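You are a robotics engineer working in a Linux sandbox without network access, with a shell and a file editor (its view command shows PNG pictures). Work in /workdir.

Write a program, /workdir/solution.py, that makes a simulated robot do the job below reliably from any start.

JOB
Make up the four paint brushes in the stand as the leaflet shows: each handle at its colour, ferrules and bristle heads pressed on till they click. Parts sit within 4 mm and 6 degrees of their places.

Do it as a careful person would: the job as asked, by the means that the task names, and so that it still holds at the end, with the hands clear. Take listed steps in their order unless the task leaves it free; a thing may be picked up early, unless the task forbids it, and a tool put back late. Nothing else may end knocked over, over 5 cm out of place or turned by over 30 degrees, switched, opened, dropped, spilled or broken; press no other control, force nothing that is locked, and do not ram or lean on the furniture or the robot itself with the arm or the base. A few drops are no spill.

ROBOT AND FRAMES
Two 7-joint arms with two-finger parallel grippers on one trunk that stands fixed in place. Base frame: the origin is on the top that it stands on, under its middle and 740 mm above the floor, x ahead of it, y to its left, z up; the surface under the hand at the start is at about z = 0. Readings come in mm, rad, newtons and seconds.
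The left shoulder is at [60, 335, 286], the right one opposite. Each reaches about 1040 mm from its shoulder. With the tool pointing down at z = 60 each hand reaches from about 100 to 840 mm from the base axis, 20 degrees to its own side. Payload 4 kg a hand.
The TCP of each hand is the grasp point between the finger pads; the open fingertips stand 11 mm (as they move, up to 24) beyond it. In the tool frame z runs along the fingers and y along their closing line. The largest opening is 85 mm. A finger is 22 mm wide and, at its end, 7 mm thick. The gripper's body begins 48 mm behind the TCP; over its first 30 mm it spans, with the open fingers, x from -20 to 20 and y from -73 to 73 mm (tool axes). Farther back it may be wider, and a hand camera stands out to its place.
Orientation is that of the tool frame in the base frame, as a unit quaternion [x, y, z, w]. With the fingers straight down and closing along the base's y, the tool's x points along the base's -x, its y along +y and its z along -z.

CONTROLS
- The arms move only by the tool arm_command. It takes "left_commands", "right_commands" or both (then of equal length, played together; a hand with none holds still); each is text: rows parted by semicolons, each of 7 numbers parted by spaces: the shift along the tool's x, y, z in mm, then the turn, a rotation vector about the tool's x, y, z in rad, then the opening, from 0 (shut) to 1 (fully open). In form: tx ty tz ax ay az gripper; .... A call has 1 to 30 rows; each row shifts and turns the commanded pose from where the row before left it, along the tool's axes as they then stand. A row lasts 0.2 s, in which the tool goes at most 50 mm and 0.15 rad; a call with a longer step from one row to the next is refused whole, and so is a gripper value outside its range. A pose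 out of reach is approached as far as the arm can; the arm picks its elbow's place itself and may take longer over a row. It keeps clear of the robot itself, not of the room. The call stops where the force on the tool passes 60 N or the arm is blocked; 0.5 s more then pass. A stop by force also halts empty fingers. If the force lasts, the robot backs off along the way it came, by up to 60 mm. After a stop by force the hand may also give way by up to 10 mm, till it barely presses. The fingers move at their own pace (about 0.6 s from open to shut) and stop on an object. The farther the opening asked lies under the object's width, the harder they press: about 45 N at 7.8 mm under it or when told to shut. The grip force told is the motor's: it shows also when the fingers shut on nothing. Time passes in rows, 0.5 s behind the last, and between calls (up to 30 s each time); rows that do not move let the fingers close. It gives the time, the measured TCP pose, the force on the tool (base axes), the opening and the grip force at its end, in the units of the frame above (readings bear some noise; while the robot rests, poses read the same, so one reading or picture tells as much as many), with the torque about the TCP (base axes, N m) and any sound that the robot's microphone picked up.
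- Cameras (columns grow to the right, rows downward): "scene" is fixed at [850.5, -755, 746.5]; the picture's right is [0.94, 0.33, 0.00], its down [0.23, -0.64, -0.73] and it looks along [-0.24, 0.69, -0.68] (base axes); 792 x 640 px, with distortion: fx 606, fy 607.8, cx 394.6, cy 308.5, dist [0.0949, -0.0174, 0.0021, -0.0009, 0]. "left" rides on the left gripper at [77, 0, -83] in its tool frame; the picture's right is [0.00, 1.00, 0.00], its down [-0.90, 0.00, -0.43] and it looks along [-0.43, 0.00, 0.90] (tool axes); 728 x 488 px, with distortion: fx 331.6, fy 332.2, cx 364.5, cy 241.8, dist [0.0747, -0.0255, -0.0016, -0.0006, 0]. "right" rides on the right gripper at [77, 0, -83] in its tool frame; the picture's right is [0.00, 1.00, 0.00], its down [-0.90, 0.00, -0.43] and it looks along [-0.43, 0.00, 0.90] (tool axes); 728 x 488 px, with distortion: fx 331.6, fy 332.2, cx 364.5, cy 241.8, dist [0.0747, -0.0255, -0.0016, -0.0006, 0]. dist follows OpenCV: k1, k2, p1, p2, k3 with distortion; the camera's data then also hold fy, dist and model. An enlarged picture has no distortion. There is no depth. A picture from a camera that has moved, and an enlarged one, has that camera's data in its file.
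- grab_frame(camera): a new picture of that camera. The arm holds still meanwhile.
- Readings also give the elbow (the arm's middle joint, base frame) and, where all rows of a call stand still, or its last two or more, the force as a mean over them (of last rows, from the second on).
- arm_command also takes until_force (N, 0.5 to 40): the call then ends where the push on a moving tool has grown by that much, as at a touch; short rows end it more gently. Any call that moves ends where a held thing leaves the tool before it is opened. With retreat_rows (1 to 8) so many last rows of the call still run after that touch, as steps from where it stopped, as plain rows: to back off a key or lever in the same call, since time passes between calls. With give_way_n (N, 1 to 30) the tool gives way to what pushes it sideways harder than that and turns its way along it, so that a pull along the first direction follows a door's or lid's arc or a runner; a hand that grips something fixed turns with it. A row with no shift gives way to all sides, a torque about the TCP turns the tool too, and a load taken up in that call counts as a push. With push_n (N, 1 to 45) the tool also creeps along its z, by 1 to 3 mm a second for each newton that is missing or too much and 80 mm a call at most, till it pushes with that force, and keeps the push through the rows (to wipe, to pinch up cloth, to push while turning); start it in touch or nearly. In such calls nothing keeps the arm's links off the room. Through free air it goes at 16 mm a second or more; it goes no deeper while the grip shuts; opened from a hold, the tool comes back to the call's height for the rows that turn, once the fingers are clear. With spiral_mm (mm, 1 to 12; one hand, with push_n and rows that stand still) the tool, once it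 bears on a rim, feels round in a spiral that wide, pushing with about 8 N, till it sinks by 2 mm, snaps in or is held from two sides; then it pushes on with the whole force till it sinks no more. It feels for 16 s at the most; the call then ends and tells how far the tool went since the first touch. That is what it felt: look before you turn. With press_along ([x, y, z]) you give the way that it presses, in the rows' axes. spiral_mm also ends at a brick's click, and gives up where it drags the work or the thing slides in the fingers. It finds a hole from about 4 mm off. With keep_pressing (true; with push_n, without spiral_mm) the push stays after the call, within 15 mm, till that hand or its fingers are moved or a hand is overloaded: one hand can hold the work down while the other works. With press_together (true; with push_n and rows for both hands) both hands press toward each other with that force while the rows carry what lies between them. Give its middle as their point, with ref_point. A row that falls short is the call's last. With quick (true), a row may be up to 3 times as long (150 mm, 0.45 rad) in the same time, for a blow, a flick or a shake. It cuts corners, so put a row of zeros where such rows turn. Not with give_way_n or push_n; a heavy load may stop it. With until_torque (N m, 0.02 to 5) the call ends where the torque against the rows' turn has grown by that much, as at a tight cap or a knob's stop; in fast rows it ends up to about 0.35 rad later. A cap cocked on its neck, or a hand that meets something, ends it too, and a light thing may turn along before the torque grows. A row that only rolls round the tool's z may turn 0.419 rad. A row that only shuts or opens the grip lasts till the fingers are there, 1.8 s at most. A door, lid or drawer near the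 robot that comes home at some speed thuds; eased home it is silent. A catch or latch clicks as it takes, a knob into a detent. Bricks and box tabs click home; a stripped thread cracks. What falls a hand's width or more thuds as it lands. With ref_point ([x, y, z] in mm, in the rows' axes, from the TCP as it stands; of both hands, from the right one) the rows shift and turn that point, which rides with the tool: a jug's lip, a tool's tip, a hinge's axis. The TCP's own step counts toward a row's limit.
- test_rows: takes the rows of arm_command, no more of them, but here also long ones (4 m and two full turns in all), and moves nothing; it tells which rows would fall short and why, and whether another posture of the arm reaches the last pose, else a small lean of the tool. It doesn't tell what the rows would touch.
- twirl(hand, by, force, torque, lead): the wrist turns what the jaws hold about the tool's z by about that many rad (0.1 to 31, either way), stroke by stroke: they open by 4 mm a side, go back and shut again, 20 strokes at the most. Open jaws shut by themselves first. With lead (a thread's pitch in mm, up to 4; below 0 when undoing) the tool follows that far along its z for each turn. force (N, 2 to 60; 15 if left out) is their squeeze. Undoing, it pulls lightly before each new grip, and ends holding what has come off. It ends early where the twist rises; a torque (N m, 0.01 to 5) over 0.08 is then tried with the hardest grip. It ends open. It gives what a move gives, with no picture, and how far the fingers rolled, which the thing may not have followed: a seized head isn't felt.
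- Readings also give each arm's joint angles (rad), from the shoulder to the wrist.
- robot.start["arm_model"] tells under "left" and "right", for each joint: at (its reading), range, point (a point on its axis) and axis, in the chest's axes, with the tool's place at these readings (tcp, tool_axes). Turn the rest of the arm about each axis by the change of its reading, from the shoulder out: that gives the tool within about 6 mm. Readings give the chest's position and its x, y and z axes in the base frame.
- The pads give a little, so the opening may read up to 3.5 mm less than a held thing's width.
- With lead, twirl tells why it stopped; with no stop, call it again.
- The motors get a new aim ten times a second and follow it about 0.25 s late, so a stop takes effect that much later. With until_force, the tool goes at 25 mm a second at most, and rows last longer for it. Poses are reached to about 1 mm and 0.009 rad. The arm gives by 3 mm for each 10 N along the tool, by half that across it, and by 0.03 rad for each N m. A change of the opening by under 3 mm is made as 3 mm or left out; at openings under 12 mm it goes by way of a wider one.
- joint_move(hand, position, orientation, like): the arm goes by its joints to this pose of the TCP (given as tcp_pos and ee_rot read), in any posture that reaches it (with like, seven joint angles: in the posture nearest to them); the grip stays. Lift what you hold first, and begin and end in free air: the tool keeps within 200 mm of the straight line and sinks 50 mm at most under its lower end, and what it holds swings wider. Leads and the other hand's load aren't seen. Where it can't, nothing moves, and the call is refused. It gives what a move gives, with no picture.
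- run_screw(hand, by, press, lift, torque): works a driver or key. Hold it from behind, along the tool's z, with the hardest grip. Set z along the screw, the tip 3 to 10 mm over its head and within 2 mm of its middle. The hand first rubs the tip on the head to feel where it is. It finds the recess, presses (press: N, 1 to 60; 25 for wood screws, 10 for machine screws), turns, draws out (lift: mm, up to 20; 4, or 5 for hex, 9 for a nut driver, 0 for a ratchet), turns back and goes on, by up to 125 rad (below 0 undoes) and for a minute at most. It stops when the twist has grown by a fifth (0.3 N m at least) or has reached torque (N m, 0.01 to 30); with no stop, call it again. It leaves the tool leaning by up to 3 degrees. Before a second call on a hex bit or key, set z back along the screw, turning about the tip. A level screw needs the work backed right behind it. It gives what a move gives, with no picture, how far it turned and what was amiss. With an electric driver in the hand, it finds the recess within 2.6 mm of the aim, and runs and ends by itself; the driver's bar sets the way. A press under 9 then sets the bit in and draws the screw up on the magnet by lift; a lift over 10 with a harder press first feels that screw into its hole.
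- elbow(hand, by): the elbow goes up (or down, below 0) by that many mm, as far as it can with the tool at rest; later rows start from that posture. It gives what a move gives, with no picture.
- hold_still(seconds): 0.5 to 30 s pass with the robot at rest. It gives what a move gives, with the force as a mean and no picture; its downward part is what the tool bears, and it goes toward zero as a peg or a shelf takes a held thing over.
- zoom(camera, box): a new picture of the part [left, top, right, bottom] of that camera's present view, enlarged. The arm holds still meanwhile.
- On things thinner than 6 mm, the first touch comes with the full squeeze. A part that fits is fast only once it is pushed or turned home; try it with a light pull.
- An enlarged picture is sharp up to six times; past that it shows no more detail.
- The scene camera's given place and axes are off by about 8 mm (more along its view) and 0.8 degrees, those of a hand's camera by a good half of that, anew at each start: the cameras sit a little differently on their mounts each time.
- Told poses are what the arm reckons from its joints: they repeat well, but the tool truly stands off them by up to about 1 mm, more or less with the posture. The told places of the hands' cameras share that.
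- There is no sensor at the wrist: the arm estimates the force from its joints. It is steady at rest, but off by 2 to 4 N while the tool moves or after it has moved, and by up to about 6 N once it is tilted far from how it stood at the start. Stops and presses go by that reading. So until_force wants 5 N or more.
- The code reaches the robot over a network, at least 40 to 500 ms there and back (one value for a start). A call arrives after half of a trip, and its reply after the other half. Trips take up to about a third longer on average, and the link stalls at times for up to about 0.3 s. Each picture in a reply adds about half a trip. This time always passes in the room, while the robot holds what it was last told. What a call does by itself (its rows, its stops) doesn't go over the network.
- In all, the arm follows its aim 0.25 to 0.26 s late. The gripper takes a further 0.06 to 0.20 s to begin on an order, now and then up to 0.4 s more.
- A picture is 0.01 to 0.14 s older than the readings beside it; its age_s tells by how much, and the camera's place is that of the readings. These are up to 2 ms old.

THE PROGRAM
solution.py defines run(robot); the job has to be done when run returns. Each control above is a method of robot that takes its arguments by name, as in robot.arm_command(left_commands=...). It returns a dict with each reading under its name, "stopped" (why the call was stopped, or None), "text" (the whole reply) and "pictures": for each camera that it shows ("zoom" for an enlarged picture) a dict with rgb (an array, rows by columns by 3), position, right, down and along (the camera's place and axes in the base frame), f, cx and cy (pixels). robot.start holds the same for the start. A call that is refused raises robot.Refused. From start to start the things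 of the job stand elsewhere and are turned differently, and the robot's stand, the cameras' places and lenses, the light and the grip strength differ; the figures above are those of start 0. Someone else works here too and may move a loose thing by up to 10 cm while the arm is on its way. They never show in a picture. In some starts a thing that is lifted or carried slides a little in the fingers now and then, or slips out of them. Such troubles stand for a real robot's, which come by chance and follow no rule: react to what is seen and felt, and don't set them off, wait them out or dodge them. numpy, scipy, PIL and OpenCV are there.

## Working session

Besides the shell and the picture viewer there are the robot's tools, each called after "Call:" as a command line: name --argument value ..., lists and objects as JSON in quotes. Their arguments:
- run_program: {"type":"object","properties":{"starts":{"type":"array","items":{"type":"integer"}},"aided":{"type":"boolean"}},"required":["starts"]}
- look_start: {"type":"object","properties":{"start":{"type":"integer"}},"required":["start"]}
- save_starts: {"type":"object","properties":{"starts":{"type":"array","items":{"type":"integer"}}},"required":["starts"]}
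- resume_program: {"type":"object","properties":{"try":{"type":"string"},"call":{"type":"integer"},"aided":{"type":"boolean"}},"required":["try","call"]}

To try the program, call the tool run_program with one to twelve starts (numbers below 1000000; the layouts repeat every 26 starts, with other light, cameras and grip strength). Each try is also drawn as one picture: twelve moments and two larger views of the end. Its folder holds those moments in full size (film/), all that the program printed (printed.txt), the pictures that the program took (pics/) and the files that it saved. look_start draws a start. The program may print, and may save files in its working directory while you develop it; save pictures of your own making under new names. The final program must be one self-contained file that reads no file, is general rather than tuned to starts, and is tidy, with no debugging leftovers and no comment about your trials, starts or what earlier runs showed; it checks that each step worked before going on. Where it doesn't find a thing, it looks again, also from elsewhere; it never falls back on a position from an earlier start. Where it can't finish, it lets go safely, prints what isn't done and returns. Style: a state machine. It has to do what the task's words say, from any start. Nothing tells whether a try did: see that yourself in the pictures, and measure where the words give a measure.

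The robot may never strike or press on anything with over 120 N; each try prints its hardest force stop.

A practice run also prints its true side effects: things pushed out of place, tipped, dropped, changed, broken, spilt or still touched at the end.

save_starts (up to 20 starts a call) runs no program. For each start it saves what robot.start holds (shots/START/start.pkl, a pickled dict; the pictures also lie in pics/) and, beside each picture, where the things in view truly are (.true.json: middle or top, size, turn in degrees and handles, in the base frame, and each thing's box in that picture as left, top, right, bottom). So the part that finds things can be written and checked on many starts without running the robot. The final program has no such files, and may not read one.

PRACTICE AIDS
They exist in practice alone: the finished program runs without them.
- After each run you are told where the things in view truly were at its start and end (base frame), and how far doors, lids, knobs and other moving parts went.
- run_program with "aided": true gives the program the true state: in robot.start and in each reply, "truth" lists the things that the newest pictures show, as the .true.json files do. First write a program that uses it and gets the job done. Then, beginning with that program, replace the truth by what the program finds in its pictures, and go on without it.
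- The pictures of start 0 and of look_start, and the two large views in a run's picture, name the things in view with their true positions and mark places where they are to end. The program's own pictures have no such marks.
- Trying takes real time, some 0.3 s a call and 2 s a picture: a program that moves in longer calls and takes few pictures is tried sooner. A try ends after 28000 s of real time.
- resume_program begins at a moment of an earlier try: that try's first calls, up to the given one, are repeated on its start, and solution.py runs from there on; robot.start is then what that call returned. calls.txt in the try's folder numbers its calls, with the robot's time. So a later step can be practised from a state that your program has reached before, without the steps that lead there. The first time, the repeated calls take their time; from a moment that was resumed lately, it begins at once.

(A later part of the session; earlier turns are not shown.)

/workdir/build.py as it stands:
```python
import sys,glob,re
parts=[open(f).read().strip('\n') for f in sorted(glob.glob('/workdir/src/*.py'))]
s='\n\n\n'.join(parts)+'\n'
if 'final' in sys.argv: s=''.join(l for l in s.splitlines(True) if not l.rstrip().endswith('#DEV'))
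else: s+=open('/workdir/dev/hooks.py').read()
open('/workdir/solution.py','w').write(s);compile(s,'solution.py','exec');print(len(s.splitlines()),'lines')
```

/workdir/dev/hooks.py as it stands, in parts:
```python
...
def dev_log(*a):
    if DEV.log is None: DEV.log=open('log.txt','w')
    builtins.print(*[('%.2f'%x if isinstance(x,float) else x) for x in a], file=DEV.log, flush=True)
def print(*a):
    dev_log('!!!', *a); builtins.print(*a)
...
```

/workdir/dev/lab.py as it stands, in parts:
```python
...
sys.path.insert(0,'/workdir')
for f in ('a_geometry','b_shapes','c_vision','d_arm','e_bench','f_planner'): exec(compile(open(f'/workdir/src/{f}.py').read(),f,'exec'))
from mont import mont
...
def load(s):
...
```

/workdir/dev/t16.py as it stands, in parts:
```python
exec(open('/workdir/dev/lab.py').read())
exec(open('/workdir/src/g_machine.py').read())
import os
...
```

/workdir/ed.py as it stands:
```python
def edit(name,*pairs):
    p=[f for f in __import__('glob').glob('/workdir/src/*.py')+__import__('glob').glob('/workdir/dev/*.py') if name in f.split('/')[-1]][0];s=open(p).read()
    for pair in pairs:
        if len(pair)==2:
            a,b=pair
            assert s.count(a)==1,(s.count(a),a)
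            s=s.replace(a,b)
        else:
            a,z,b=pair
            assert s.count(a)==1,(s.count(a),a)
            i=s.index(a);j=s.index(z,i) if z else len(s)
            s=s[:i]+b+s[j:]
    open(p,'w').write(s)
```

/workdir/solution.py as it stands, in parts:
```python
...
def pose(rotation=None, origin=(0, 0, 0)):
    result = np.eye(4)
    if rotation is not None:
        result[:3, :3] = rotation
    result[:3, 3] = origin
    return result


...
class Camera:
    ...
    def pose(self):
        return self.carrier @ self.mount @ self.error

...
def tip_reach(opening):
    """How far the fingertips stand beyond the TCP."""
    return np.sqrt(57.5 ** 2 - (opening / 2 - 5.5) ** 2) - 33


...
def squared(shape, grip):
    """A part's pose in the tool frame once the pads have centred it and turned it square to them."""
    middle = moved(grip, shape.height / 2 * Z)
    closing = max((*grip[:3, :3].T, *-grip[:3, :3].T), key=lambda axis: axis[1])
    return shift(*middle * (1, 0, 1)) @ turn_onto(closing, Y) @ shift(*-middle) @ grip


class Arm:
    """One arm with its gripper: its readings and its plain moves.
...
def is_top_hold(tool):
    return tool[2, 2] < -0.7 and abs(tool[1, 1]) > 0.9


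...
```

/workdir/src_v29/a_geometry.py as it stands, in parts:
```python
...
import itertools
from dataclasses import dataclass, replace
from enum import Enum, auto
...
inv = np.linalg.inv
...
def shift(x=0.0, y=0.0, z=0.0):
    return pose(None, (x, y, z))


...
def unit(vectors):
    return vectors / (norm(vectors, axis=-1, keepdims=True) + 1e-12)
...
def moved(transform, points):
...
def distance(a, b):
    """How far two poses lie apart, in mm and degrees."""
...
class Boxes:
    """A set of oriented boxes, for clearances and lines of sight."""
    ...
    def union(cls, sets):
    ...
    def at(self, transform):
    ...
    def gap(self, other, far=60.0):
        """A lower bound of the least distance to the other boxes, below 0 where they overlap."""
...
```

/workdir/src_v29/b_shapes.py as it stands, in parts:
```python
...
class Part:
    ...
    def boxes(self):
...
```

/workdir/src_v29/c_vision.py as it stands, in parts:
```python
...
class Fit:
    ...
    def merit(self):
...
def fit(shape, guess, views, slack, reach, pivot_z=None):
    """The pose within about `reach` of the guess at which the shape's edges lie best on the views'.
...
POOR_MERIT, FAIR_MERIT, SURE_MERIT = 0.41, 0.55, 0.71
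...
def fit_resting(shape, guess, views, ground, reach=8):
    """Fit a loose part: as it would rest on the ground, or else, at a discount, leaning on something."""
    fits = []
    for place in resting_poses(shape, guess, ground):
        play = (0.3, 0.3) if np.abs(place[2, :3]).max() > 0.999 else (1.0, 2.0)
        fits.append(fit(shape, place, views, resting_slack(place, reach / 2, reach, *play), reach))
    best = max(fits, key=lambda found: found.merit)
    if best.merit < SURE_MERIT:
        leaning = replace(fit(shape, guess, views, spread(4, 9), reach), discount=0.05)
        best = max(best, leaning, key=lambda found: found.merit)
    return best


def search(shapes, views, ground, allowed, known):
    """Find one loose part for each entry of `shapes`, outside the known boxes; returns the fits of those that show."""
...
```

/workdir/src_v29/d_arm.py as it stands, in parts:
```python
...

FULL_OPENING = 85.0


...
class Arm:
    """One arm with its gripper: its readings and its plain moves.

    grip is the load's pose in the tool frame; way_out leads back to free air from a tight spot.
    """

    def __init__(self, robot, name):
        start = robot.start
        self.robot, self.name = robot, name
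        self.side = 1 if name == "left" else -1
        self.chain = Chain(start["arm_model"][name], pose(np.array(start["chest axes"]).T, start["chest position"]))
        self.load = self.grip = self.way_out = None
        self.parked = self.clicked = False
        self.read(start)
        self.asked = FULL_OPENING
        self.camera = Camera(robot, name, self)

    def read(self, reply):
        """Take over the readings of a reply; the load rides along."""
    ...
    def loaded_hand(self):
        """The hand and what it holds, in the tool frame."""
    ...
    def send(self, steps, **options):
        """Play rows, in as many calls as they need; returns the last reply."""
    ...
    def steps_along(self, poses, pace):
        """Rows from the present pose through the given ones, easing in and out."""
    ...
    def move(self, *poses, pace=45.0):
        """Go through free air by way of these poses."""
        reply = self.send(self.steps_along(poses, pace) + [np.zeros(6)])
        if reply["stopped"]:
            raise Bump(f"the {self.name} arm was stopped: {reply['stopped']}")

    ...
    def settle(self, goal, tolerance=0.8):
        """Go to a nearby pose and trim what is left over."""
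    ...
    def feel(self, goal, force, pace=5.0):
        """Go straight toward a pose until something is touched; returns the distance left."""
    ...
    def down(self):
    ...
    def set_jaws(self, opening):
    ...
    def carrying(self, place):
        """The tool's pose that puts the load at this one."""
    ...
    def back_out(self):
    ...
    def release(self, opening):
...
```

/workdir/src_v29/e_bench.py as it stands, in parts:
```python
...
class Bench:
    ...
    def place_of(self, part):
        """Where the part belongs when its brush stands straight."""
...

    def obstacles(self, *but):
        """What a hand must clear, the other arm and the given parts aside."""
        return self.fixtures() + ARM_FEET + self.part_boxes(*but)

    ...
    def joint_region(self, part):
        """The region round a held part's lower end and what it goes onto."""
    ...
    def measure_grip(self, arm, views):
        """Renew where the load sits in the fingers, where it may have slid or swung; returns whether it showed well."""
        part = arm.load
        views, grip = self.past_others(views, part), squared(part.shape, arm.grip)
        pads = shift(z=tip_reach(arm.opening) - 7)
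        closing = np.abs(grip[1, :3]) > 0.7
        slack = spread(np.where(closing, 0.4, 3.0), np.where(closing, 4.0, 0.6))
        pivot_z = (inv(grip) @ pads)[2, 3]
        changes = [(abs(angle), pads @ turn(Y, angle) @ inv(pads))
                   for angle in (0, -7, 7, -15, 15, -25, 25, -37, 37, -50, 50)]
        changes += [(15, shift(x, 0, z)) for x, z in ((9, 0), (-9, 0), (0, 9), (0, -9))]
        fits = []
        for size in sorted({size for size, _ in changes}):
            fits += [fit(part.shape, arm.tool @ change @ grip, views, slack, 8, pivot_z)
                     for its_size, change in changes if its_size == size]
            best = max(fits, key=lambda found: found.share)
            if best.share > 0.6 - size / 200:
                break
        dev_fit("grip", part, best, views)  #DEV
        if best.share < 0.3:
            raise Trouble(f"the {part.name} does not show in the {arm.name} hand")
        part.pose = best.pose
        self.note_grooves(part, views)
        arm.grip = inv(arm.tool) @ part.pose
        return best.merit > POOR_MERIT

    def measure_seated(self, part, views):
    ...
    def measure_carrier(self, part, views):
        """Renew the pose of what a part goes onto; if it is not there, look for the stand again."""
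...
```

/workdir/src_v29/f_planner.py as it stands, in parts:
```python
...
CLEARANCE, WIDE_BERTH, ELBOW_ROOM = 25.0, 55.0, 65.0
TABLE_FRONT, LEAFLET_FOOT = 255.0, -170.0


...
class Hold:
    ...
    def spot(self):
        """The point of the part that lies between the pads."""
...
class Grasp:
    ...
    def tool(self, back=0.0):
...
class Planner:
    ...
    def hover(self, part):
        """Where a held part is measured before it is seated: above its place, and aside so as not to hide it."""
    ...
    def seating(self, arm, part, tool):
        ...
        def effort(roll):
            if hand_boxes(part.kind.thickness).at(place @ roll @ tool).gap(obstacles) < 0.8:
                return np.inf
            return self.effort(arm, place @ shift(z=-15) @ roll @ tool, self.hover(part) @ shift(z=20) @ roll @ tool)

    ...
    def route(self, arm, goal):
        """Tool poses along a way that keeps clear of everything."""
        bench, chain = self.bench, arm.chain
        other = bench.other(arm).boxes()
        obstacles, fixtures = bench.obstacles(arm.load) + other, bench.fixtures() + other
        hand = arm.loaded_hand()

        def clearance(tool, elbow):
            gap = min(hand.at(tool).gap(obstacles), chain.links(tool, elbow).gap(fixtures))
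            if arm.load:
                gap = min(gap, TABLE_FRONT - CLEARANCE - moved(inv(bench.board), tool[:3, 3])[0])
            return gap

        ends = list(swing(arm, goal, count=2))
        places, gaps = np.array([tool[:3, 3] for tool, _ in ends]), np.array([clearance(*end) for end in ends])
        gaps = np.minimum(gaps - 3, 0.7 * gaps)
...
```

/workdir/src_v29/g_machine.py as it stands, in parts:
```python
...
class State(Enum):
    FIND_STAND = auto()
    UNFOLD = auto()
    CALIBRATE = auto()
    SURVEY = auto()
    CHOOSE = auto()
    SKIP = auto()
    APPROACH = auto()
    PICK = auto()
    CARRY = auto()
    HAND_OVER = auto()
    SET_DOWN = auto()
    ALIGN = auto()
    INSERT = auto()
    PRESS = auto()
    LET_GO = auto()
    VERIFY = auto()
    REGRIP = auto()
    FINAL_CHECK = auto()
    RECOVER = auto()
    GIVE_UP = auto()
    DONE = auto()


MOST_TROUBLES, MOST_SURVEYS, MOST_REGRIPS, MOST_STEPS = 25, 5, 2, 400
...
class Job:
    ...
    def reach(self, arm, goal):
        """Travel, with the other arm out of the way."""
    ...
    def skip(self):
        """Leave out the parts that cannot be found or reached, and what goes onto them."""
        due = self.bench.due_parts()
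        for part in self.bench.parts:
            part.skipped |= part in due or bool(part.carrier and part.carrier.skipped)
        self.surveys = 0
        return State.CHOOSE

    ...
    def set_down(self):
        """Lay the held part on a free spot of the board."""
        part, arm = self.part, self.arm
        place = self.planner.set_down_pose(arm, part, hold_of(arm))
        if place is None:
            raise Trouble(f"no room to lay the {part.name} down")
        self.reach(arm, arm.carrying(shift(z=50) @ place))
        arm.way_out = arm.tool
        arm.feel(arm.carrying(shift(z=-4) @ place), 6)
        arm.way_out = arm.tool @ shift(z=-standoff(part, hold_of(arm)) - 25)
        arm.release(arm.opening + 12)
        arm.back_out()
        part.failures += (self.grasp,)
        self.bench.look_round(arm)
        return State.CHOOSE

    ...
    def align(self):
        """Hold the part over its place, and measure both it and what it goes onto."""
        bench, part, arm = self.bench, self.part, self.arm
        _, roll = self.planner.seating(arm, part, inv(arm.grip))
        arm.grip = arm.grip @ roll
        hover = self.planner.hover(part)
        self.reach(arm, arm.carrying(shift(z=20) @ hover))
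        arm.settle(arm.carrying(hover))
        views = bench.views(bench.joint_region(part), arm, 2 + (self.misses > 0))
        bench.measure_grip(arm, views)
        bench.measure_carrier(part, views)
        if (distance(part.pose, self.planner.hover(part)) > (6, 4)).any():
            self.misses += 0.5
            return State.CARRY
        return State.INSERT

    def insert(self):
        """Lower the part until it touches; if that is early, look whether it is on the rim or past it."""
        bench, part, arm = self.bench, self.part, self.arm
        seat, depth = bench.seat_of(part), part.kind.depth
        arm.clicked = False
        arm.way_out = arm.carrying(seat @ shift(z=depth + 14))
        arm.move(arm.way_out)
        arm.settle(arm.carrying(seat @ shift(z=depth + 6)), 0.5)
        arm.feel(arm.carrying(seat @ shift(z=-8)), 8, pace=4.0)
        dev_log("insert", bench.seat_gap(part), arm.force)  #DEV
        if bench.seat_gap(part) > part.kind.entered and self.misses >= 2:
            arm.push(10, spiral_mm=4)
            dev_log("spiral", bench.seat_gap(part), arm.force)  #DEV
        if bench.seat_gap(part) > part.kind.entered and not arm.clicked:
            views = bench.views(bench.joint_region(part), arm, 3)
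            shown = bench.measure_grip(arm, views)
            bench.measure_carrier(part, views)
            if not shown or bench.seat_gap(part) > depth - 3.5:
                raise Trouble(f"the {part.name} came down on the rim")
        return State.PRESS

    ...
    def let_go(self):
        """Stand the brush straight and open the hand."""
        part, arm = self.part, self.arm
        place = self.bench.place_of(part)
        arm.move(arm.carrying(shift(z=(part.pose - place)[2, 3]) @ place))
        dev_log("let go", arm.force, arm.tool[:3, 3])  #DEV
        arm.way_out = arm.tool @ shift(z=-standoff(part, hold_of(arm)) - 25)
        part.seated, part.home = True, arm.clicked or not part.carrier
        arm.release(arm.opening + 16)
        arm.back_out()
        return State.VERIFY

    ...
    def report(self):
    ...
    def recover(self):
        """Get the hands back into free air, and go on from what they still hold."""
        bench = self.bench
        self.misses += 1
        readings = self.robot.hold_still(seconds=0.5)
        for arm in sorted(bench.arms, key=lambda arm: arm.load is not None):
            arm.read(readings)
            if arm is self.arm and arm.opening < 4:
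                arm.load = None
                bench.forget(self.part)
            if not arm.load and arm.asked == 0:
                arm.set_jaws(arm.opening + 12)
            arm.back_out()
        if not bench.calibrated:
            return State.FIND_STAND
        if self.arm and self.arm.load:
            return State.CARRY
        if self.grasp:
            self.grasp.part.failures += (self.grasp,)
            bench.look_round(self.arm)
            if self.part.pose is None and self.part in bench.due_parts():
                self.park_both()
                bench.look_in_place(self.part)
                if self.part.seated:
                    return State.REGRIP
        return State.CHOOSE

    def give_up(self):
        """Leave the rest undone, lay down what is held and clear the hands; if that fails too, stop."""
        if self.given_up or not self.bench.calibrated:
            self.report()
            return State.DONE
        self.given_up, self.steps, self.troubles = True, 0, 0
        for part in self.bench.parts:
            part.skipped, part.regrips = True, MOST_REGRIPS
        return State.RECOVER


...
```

View /tmp/m.png

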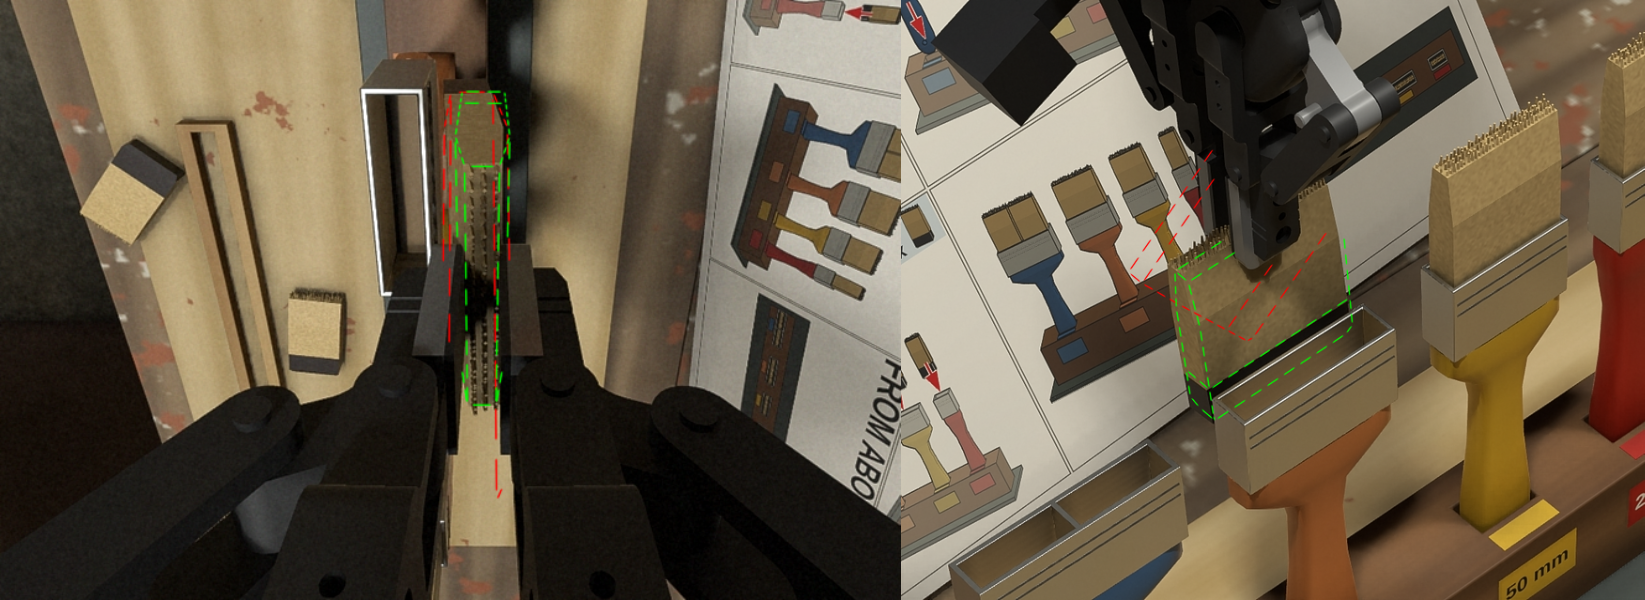

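```bash
cd /workdir && cat > /tmp/s1.py <<'E'
import glob,re,collections,numpy as np
D=collections.defaultdict(list)
for f in sorted(glob.glob('runs/0[23]*_start*/log.txt')+glob.glob('runs/01[6-9]_start*/log.txt')):
    st=None
    for l in open(f):
        if l.startswith('=='): st=l.split()[1]
        m=re.search(r'fit (\d+) grip (.*?) merit (\S+) share (\S+) firm (\S+) col (\S+) seen (\d+) at \[(.*?)\](.*)',l)
        if m: D[st,m[2].split()[-1]].append((float(m[3]),float(m[4]),float(m[5]),float(m[6]),f.split('/')[1],m[1],m[2],m[8],m[9].strip()))
for k,v in sorted(D.items()):
    a=np.array([x[:4] for x in v]);print(k,len(v))
    for n,c in zip(('merit','share','firm','col'),a.T): print('    ',n,np.percentile(c,(0,1,3,10,50)).round(2))
    if k[0]!='INSERT':
        for x in sorted(v)[:5]: print('       ',x)
for kind,z in (('handle',165.5),('ferrule',214),('head',250)):
    a=np.array([float(x[7].split()[2])-z for x in D['ALIGN',kind]]);print(kind,np.sort(a)[:14].round(1),np.median(a))
E
python /tmp/s1.py; ls runs/*/pics -d | wc -l;  for d in runs/028*; do ls $d/pics | wc -l; done | head -3
```

```text
('ALIGN', 'ferrule') 172
     merit [0.29 0.32 0.48 0.53 0.64]
     share [0.39 0.44 0.58 0.61 0.65]
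     firm [0.23 0.3  0.41 0.48 0.57]
     col [0.2  0.24 0.37 0.49 0.68]
        (0.29, 0.39, 0.23, 0.25, '024_start1028', '64', 'wide ferrule', '-24.4 -25.7 213. ', 'err [ 5.1 -3.5 -3.7] tilt 0.4/1 g10.0')
        (0.31, 0.43, 0.29, 0.2, '024_start1039', '60', 'narrow ferrule', '-24.5 128.1 214.1', 'err [-4.9  0.6  0.6] tilt 0.3/1 g5.8')
        (0.33, 0.45, 0.3, 0.25, '024_start1019', '66', 'double ferrule', ' -26.2 -125.3  213.5', 'err [-4.7  1.8 -2.3] tilt 0.6/0 g8.1')
        (0.45, 0.64, 0.51, 0.2, '024_start1028', '60', 'wide ferrule', '-24.8 -24.7 213.7', 'err [ 2.6 -0.4 -1. ] tilt 0.1/0 g7.5')
        (0.47, 0.63, 0.42, 0.37, '026_start1057', '37', 'narrow ferrule', '-24.2 128.2 213.9', 'err [ 0.2  0.1 -0.5] tilt 0.6/2 g5.4')
('ALIGN', 'handle') 228
     merit [0.32 0.35 0.46 0.55 0.63]
     share [0.41 0.42 0.44 0.56 0.64]
     firm [0.24 0.26 0.32 0.45 0.56]
     col [0.29 0.32 0.37 0.44 0.76]
        (0.32, 0.42, 0.24, 0.29, '024_start1037', '34', 'yellow handle', ' -0.   62.6 169.2', 'err [18.3 12.8 15.2] tilt 2.1/3')
        (0.33, 0.43, 0.26, 0.3, '024_start1037', '36', 'yellow handle', ' -0.9  59.9 166.9', 'err [18.4 13.1 15. ] tilt 0.4/1')
        (0.34, 0.43, 0.26, 0.32, '024_start1037', '32', 'yellow handle', ' -0.6  63.8 168.3', 'err [19.7 13.  16.3] tilt 0.5/0')
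        (0.36, 0.44, 0.27, 0.38, '024_start1037', '30', 'yellow handle', '  0.9  60.  167.4', 'err [14.2 10.3 13.4] tilt 0.5/1')
        (0.4, 0.41, 0.27, 0.52, '024_start1037', '26', 'yellow handle', '  0.1  60.4 167. ', 'err [7.4 4.6 7.1] tilt 0.5/1')
('ALIGN', 'head') 202
     merit [0.42 0.59 0.62 0.65 0.71]
     share [0.43 0.64 0.72 0.75 0.8 ]
     firm [0.24 0.41 0.55 0.58 0.64]
     col [0.39 0.42 0.48 0.54 0.72]
        (0.42, 0.43, 0.24, 0.6, '024_start1039', '92', 'narrow head', '-23.6 127.3 251.1', 'err [-5.3 -3.1  4.6] tilt 0.8/1')
        (0.56, 0.64, 0.39, 0.64, '024_start1028', '105', 'medium head', '-24.2  59.5 248. ', 'err [-5.9 -3.1 -4.7] tilt 0.2/0')
        (0.59, 0.52, 0.41, 0.83, '024_start1019', '97', 'wide head', '-28.7 -21.9 250.7', 'err [-3.8  3.3 -1.1] tilt 0.5/1')
        (0.6, 0.74, 0.62, 0.42, '028_start51', '74', 'first twin head', ' -24.1 -144.4  251.2', '')
        (0.61, 0.78, 0.52, 0.53, '024_start1028', '91', 'wide head', '-23.9 -25.1 249.8', 'err [-0.1 -0.  -0.8] tilt 0.3/1')
('HAND_OVER', 'ferrule') 161
     merit [0.48 0.48 0.49 0.52 0.61]
     share [0.49 0.52 0.55 0.57 0.65]
     firm [0.28 0.33 0.38 0.41 0.51]
     col [0.29 0.33 0.4  0.49 0.72]
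        (0.48, 0.55, 0.39, 0.49, '027_start1005', '51', 'medium ferrule', '130.   -0.1 105.2', 'err [ 0.   0.6 -0. ] tilt 47.7/50 g3.8')
        (0.48, 0.55, 0.39, 0.51, '028_start46', '36', 'narrow ferrule', ' 91.1 158.9 104.1', 'g5.5')
        (0.48, 0.6, 0.42, 0.42, '025_start1035', '51', 'medium ferrule', '129.7   0.1 104.7', 'err [-0.1  0.  -0.2] tilt 48.0/49 g3.6')
        (0.48, 0.65, 0.46, 0.32, '026_start1074', '55', 'medium ferrule', '129.7   0.2 105.4', 'err [-0.2  0.6  0.1] tilt 66.0/65 g3.7')
        (0.49, 0.49, 0.39, 0.6, '028_start44', '51', 'narrow ferrule', '130.2   0.  105.3', 'g4.6')
('HAND_OVER', 'handle') 264
     merit [0.16 0.19 0.24 0.28 0.54]
     share [0.21 0.22 0.22 0.24 0.68]
     firm [0.07 0.13 0.16 0.2  0.52]
     col [0.13 0.15 0.17 0.22 0.43]
        (0.16, 0.24, 0.07, 0.16, '024_start1037', '73', 'yellow handle', ' 83.   -3.6 108.5', 'err [ 20.3 -23.5  -2.5] tilt 44.9/45')
        (0.17, 0.23, 0.12, 0.14, '024_start1037', '80', 'yellow handle', ' 79.2   1.1 103.1', 'err [ 16.4 -18.8  -7.9] tilt 45.6/45')
        (0.18, 0.21, 0.08, 0.23, '024_start1037', '66', 'yellow handle', ' 81.7   1.5 103.2', 'err [ 18.9 -18.4  -7.8] tilt 45.0/45')
        (0.19, 0.21, 0.13, 0.22, '024_start1037', '83', 'yellow handle', ' 79.1   0.7 103.8', 'err [ 16.3 -19.2  -7.2] tilt 45.6/45')
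        (0.19, 0.22, 0.13, 0.23, '024_start1037', '48', 'yellow handle', ' 79.9   1.2 103.5', 'err [ 17.2 -18.7  -7.5] tilt 45.4/45')
('HAND_OVER', 'head') 85
     merit [0.6  0.62 0.62 0.63 0.72]
     share [0.68 0.7  0.71 0.72 0.78]
     firm [0.48 0.49 0.5  0.53 0.63]
     col [0.47 0.51 0.53 0.6  0.76]
        (0.6, 0.73, 0.55, 0.53, '025_start1035', '90', 'second twin head', '130.6  79.8 104.6', 'err [-0.2 -0.3 -0.3] tilt 43.6/44')
        (0.62, 0.7, 0.56, 0.61, '028_start44', '73', 'second twin head', '129.7   0.  105.5', '')
        (0.62, 0.71, 0.49, 0.65, '025_start1074', '96', 'second twin head', '129.3 -79.3 103.6', 'err [-1.1  0.9 -0.7] tilt 57.1/58')
        (0.62, 0.72, 0.66, 0.47, '028_start41', '69', 'first twin head', '129.3   1.6 103.2', '')
        (0.63, 0.68, 0.55, 0.67, '027_start1005', '78', 'second twin head', '130.3   0.1 104.6', 'err [ 0.2 -0.2 -0.6] tilt 50.6/50')
('INSERT', 'ferrule') 17
     merit [0.22 0.23 0.25 0.3  0.48]
     share [0.37 0.37 0.37 0.39 0.58]
     firm [0.17 0.18 0.21 0.27 0.48]
     col [0.13 0.13 0.14 0.16 0.39]
('INSERT', 'handle') 26
     merit [0.35 0.36 0.39 0.4  0.57]
     share [0.39 0.4  0.41 0.43 0.56]
     firm [0.24 0.25 0.26 0.3  0.5 ]
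     col [0.33 0.33 0.34 0.44 0.61]
('INSERT', 'head') 14
     merit [0.55 0.55 0.56 0.58 0.72]
     share [0.5  0.5  0.5  0.52 0.75]
     firm [0.35 0.36 0.37 0.41 0.61]
     col [0.62 0.62 0.63 0.68 0.86]
handle [-7.7 -5.2 -3.  -2.7 -2.6 -2.5 -2.3 -2.3 -2.2 -2.2 -2.  -2.  -1.9 -1.9] -0.04999999999999716
ferrule [-3.9 -3.  -3.  -2.9 -2.8 -2.6 -2.1 -2.  -1.9 -1.8 -1.7 -1.6 -1.4 -1.4] -0.19999999999998863
head [-4.8 -4.7 -4.3 -3.3 -3.3 -3.1 -3.1 -2.7 -2.6 -2.6 -2.5 -2.4 -2.3 -2.2] 0.30000000000001137
13
0
0
0ls: cannot access 'runs/028_start40/pics': No such file or directory
ls: cannot access 'runs/028_start41/pics': No such file or directory
ls: cannot access 'runs/028_start42/pics': No such file or directory
ls: cannot access 'runs/028_start43/pics': No such file or directory
ls: cannot access 'runs/028_start44/pics': No such file or directory
ls: cannot access 'runs/028_start45/pics': No such file or directory
ls: cannot access 'runs/028_start46/pics': No such file or directory
ls: cannot access 'runs/028_start47/pics': No such file or directory
ls: cannot access 'runs/028_start48/pics': No such file or directory
ls: cannot access 'runs/028_start49/pics': No such file or directory
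ls: cannot access 'runs/028_start50/pics': No such file or directory
ls: cannot access 'runs/028_start51/pics': No such file or directory
```

```bash
cd /workdir && cat ed.py && cat > /tmp/e1.py <<'E'
import sys; sys.path.insert(0,'/workdir')
def edit(f,*pairs):
    p='/workdir/src/'+f+'.py'; s=open(p).read()
    for a,b in zip(pairs[::2],pairs[1::2]):
        assert s.count(a)==1,(s.count(a),a)
        s=s.replace(a,b)
    open(p,'w').write(s)
edit('d_arm',
'''FULL_OPENING = 85.0
''','''FULL_OPENING, LONGEST_SLIDE = 85.0, 37.0
''',
'''way_out leads back to free air from a tight spot.
''','''way_out leads back to free air from a tight spot.
    It is wary after it has bumped into something.
''',
'self.parked = self.clicked = False','self.parked = self.clicked = self.wary = False',
'''        """Go through free air by way of these poses."""
        reply = self.send(self.steps_along(poses, pace) + [np.zeros(6)])
        if reply["stopped"]:
''','''        """Go through free air by way of these poses; if wary, slowly and no farther than to a touch."""
        options = {"until_force": 18} if self.wary else {}
        reply = self.send(self.steps_along(poses, pace) + [np.zeros(6)], **options)
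        if reply["stopped"]:
            self.wary = True
''')
edit('e_bench',
'''        """Renew where the load sits in the fingers, where it may have slid or swung; returns whether it showed well."""''',
'''        """Renew where the load sits in the fingers, where it may have slid or swung; returns the fit's merit."""''',
'''        fits = []
        for size in sorted({size for size, _ in changes}):
            fits += [fit(part.shape, arm.tool @ change @ grip, views, slack, 8, pivot_z)
                     for its_size, change in changes if its_size == size]
            best = max(fits, key=lambda found: found.share)
            if best.share > 0.6 - size / 200:
                break
''','''        changes += [(15, shift(*slide * unit(arm.down * (1, 0, 1)))) for slide in np.arange(LONGEST_SLIDE, 12, -6)]
        fits = []
        for size in sorted({size for size, _ in changes}):
            fits += [fit(part.shape, arm.tool @ change @ grip, views, slack, 8, pivot_z)
                     for its_size, change in changes if its_size == size]
            best = max(fits, key=lambda found: found.share - distance(found.pose, arm.tool @ grip).max() / 500)
            if best.share > 0.6:
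                break
''',
'        return best.merit > POOR_MERIT\n','        return best.merit\n',
'''    def obstacles(self, *but):''','''    def brush_boxes(self):
        return Boxes.union(part.boxes() for part in self.parts if part.seated)

    def obstacles(self, *but):''')
edit('f_planner',
'TABLE_FRONT, LEAFLET_FOOT = 255.0, -170.0','TABLE_FRONT, LEAFLET_FOOT = 255.0, -170.0\nABOVE_HOVER = shift(z=30)',
'self.hover(part) @ shift(z=20) @ roll @ tool)','ABOVE_HOVER @ self.hover(part) @ roll @ tool)',
'''        """Tool poses along a way that keeps clear of everything."""''','''        """Tool poses along a way that keeps clear of everything, and of the brushes even if the load slides down."""''',
'''        hand = arm.loaded_hand()

''','''        hand, brushes = arm.loaded_hand(), bench.brush_boxes().at(shift(z=LONGEST_SLIDE))

''',
'''                gap = min(gap, TABLE_FRONT - CLEARANCE - moved(inv(bench.board), tool[:3, 3])[0])
''','''                gap = min(gap, TABLE_FRONT - CLEARANCE - moved(inv(bench.board), tool[:3, 3])[0],
                          arm.load.shape.body.at(tool @ arm.grip).gap(brushes) + 10)
''')
edit('g_machine',
'''    GIVE_UP = auto()
''','''    GIVE_UP = auto()
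    STOP = auto()
''',
'''        self.reach(arm, arm.carrying(shift(z=20) @ hover))
        arm.settle(arm.carrying(hover))
        views = bench.views(bench.joint_region(part), arm, 2 + (self.misses > 0))
        bench.measure_grip(arm, views)
        bench.measure_carrier(part, views)
        if (distance(part.pose, self.planner.hover(part)) > (6, 4)).any():
            self.misses += 0.5
            return State.CARRY
''','''        self.reach(arm, arm.carrying(ABOVE_HOVER @ hover))
        arm.way_out = arm.tool
        if arm.feel(arm.carrying(hover), 8) < 4:
            arm.settle(arm.carrying(hover))
        views = bench.views(bench.joint_region(part), arm, 2 + (self.misses > 0))
        doubtful = bench.measure_grip(arm, views) < 0.5 and not self.misses
        bench.measure_carrier(part, views)
        if doubtful or (distance(part.pose, self.planner.hover(part)) > (6, 4)).any():
            self.misses += 0.5
            arm.way_out = shift(z=max(0, (hover - part.pose)[2, 3])) @ arm.way_out
            arm.back_out()
            return State.CARRY
''',
'''            shown = bench.measure_grip(arm, views)
''','''            shown = bench.measure_grip(arm, views) > POOR_MERIT
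''',
'''        place = self.bench.place_of(part)
        arm.move(arm.carrying(shift(z=(part.pose - place)[2, 3]) @ place))
''','''        place = self.bench.place_of(part)
        part.seated, part.home = True, arm.clicked or not part.carrier
        arm.move(arm.carrying(shift(z=(part.pose - place)[2, 3]) @ place))
''',
'''        part.seated, part.home = True, arm.clicked or not part.carrier
        arm.release(''','''        arm.release(''',
'''        self.surveys = 0
        return State.CHOOSE if part.home''','''        self.surveys, self.arm.wary = 0, False
        return State.CHOOSE if part.home''',
'''            if not arm.load and arm.asked == 0:
                arm.set_jaws(arm.opening + 12)
''','''            if arm.asked == 0 and (not arm.load or arm.load.seated):
                arm.release(arm.opening + 12)
''',
'''        if self.given_up or not self.bench.calibrated:
            self.report()
            return State.DONE
        self.given_up, self.steps, self.troubles = True, 0, 0
        for part in self.bench.parts:
            part.skipped, part.regrips = True, MOST_REGRIPS
        return State.RECOVER
''','''        self.steps = self.troubles = 0
        if self.given_up or not self.bench.calibrated:
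            return State.STOP
        self.given_up = True
        for part in self.bench.parts:
            part.skipped, part.regrips = True, MOST_REGRIPS
        return State.RECOVER

    def stop(self):
        """Lower what is still held onto whatever is under it, and take the hand off it."""
        for arm in self.bench.arms:
            if arm.load:
                with suppress(Trouble, self.robot.Refused):
                    arm.feel(shift(z=-arm.tool[2, 3]) @ arm.tool, 6)
                    arm.release(arm.opening + 12)
                    arm.move(arm.tool @ shift(z=-80), pace=20.0)
        self.report()
        return State.DONE
''')
edit('a_geometry','from dataclasses import','from contextlib import suppress\nfrom dataclasses import')
E
python /tmp/e1.py && sed -n 1,163p src/a_geometry.py && python dev/t30.py | head -2
```

```text
def edit(name,*pairs):
    p=[f for f in __import__('glob').glob('/workdir/src/*.py')+__import__('glob').glob('/workdir/dev/*.py') if name in f.split('/')[-1]][0];s=open(p).read()
    for pair in pairs:
        if len(pair)==2:
            a,b=pair
            assert s.count(a)==1,(s.count(a),a)
            s=s.replace(a,b)
        else:
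            a,z,b=pair
            assert s.count(a)==1,(s.count(a),a)
            i=s.index(a);j=s.index(z,i) if z else len(s)
            s=s[:i]+b+s[j:]
    open(p,'w').write(s)
"""Make up four paint brushes in their stand: handles, then ferrules, then bristle heads.

A part that lies flat is picked up by its sides and passed to the other hand, which
takes it from its top end by its faces; a part that stands is taken that way at once.
All poses come from fitting edge models of the things to the cameras' pictures.
Lengths are in mm; poses are 4 x 4 matrices, in the base frame unless said otherwise.
"""
import copy
import itertools
from contextlib import suppress
from dataclasses import dataclass, replace
from enum import Enum, auto
from functools import cached_property, lru_cache

import cv2
import numpy as np
from scipy.ndimage import gaussian_filter1d
from scipy.optimize import least_squares
from scipy.spatial import ConvexHull
from scipy.spatial.transform import Rotation


# ---------------------------------------------------------------- geometry

X, Y, Z = np.eye(3)
inv = np.linalg.inv
norm = np.linalg.norm


def pose(rotation=None, origin=(0, 0, 0)):
    result = np.eye(4)
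    if rotation is not None:
        result[:3, :3] = rotation
    result[:3, 3] = origin
    return result


def shift(x=0.0, y=0.0, z=0.0):
    return pose(None, (x, y, z))


def rotation(vector):
    return cv2.Rodrigues(np.array(vector, float))[0]


def turn(axis, degrees):
    return pose(rotation(np.radians(degrees) * np.asarray(axis)))


def unit(vectors):
    return vectors / (norm(vectors, axis=-1, keepdims=True) + 1e-12)


def cross(a, b):
    """As numpy's, but quick on small arrays."""
    a, b, next_axes, last_axes = np.asarray(a), np.asarray(b), (1, 2, 0), (2, 0, 1)
    return a.take(next_axes, -1) * b.take(last_axes, -1) - a.take(last_axes, -1) * b.take(next_axes, -1)


def turn_onto(a, b):
    """The least turn that takes one direction to another."""
    return pose(rotation(unit(cross(a, b)) * np.arctan2(norm(cross(a, b)), a @ b)))


def frame(z, y, origin=(0, 0, 0)):
    """The pose with this z axis, and its y axis as near to y as can be."""
    z = unit(np.asarray(z, float))
    x = unit(cross(y, z))
    return pose(np.column_stack([x, cross(z, x), z]), origin)


def moved(transform, points):
    return np.asarray(points, float) @ transform[:3, :3].T + transform[:3, 3]


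def from_step(step):
    """The pose of six numbers: a shift and a rotation vector."""
    return pose(rotation(step[3:]), step[:3])


def to_step(transform):
    return np.r_[transform[:3, 3], Rotation.from_matrix(transform[:3, :3]).as_rotvec()]


def spread(mm, degrees):
    """Standard deviations of a step; each argument is one number or three."""
    return np.r_[np.broadcast_to(mm, 3), np.radians(np.broadcast_to(degrees, 3))]


def distance(a, b):
    """How far two poses lie apart, in mm and degrees."""
    step = to_step(inv(a) @ b)
    return np.array([norm(step[:3]), np.degrees(norm(step[3:]))])


def between(a, b, share):
    step = to_step(inv(a) @ b)
    return a @ from_step(step * share)


def evenly(stops, count, weights=1.0):
    """So many evenly spaced points of the line through these stops."""
    marks = np.r_[0, (norm(np.diff(stops, axis=0) * weights, axis=1) + 1e-9).cumsum()]
    wanted = np.linspace(0, marks[-1], count)
    return np.column_stack([np.interp(wanted, marks, column) for column in np.transpose(stops)])


class Boxes:
    """A set of oriented boxes, for clearances and lines of sight."""

    def __init__(self, middles, axes, halves):
        self.middles, self.axes, self.halves = middles, axes, halves

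    @classmethod
    def of(cls, *spans):
        """Axis-aligned boxes, each given as (x0, x1, y0, y1, z0, z1)."""
        spans = np.array(spans, float).reshape(-1, 3, 2)
        return cls(spans.mean(2), np.tile(np.eye(3), (len(spans), 1, 1)), np.ptp(spans, axis=2) / 2)

    @classmethod
    def union(cls, sets):
        return sum(sets, cls.of())

    def at(self, transform):
        return Boxes(moved(transform, self.middles), transform[:3, :3] @ self.axes, self.halves)

    def grown(self, by):
        return Boxes(self.middles, self.axes, self.halves + by)

    def __add__(self, other):
        return Boxes(np.concatenate([self.middles, other.middles]), np.concatenate([self.axes, other.axes]),
                     np.concatenate([self.halves, other.halves]))

    def corners(self, count=2):
        """The corners, or a grid of so many points along each side."""
        signs = np.stack(np.meshgrid(*[np.linspace(-1, 1, count)] * 3), -1).reshape(-1, 3)
        offsets = np.einsum("bij,bcj->bci", self.axes, signs * self.halves[:, None])
        return (self.middles[:, None] + offsets).reshape(-1, 3)

    def gap(self, other, far=60.0):
        """A lower bound of the least distance to the other boxes, below 0 where they overlap."""
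        apart = other.middles[None] - self.middles[:, None]
        reach = norm(self.halves, axis=1)[:, None] + norm(other.halves, axis=1)
        i, j = np.nonzero(norm(apart, axis=2) - reach < far)
        if not len(i):
            return far
        a, b = self.axes[i], other.axes[j]
        rows_a, rows_b = a.transpose(0, 2, 1), b.transpose(0, 2, 1)
        across = cross(rows_a[:, :, None], rows_b[:, None]).reshape(-1, 9, 3)
        across = np.where(norm(across, axis=2, keepdims=True) > 1e-3, unit(across), rows_a[:, :1])
        ways = np.concatenate([rows_a, rows_b, across], axis=1)
        gaps = (np.abs(ways @ apart[i, j][..., None]) - np.abs(ways @ a) @ self.halves[i][..., None]
                - np.abs(ways @ b) @ other.halves[j][..., None])
        return min(far, gaps.max(axis=1).min())

    def hide(self, points, eye):
        """Which of the points cannot be seen from the eye."""
        start = np.einsum("pbi,bij->pbj", points[:, None] - self.middles, self.axes)
        ray = np.einsum("pi,bij->pbj", eye - points, self.axes) + 1e-9
        first, second = (-self.halves - start) / ray, (self.halves - start) / ray
        enter, leave = np.minimum(first, second).max(2), np.maximum(first, second).min(2)
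        return ((np.maximum(enter, 0) < leave) & (leave < 1)).any(1)

grip merit 0.52 share 0.64 firm 0.57 col 0.36 seen 320
0.5210730735616232 change [  2.07  -0.74 -37.54  -1.19  -1.71  -0.54] [37.6   2.15]
```

```bash
cd /workdir && cat >> dev/hooks.py <<'E'
SLIDES=0
if SLIDES:
    _take=Arm.take;_s=np.random.default_rng(os.getpid());_slid=set()
    def take(self,part,width):
        if part.name in _slid or part.seated or not is_top_hold(inv(part.pose)@self.tool) or _s.random()>SLIDES: return _take(self,part,width)
        _slid.add(part.name);over=part.kind.length-moved(inv(part.pose)@self.tool,tip_reach(width)*Z)[2]
        s=over-_s.uniform(6,max(7,over*.5));T=self.tool
        self.settle(shift(*part.pose[:3,2]*s)@T);self.set_jaws(0)
        dev_log('!!! test slide',part.name,s,self.opening)
        self.load,self.grip=part,squared(part.shape,inv(T)@part.pose)
    Arm.take=take
E
python build.py && sed -i 's/^SLIDES=0/SLIDES=0.6/' solution.py
```

```text
2473 lines
```

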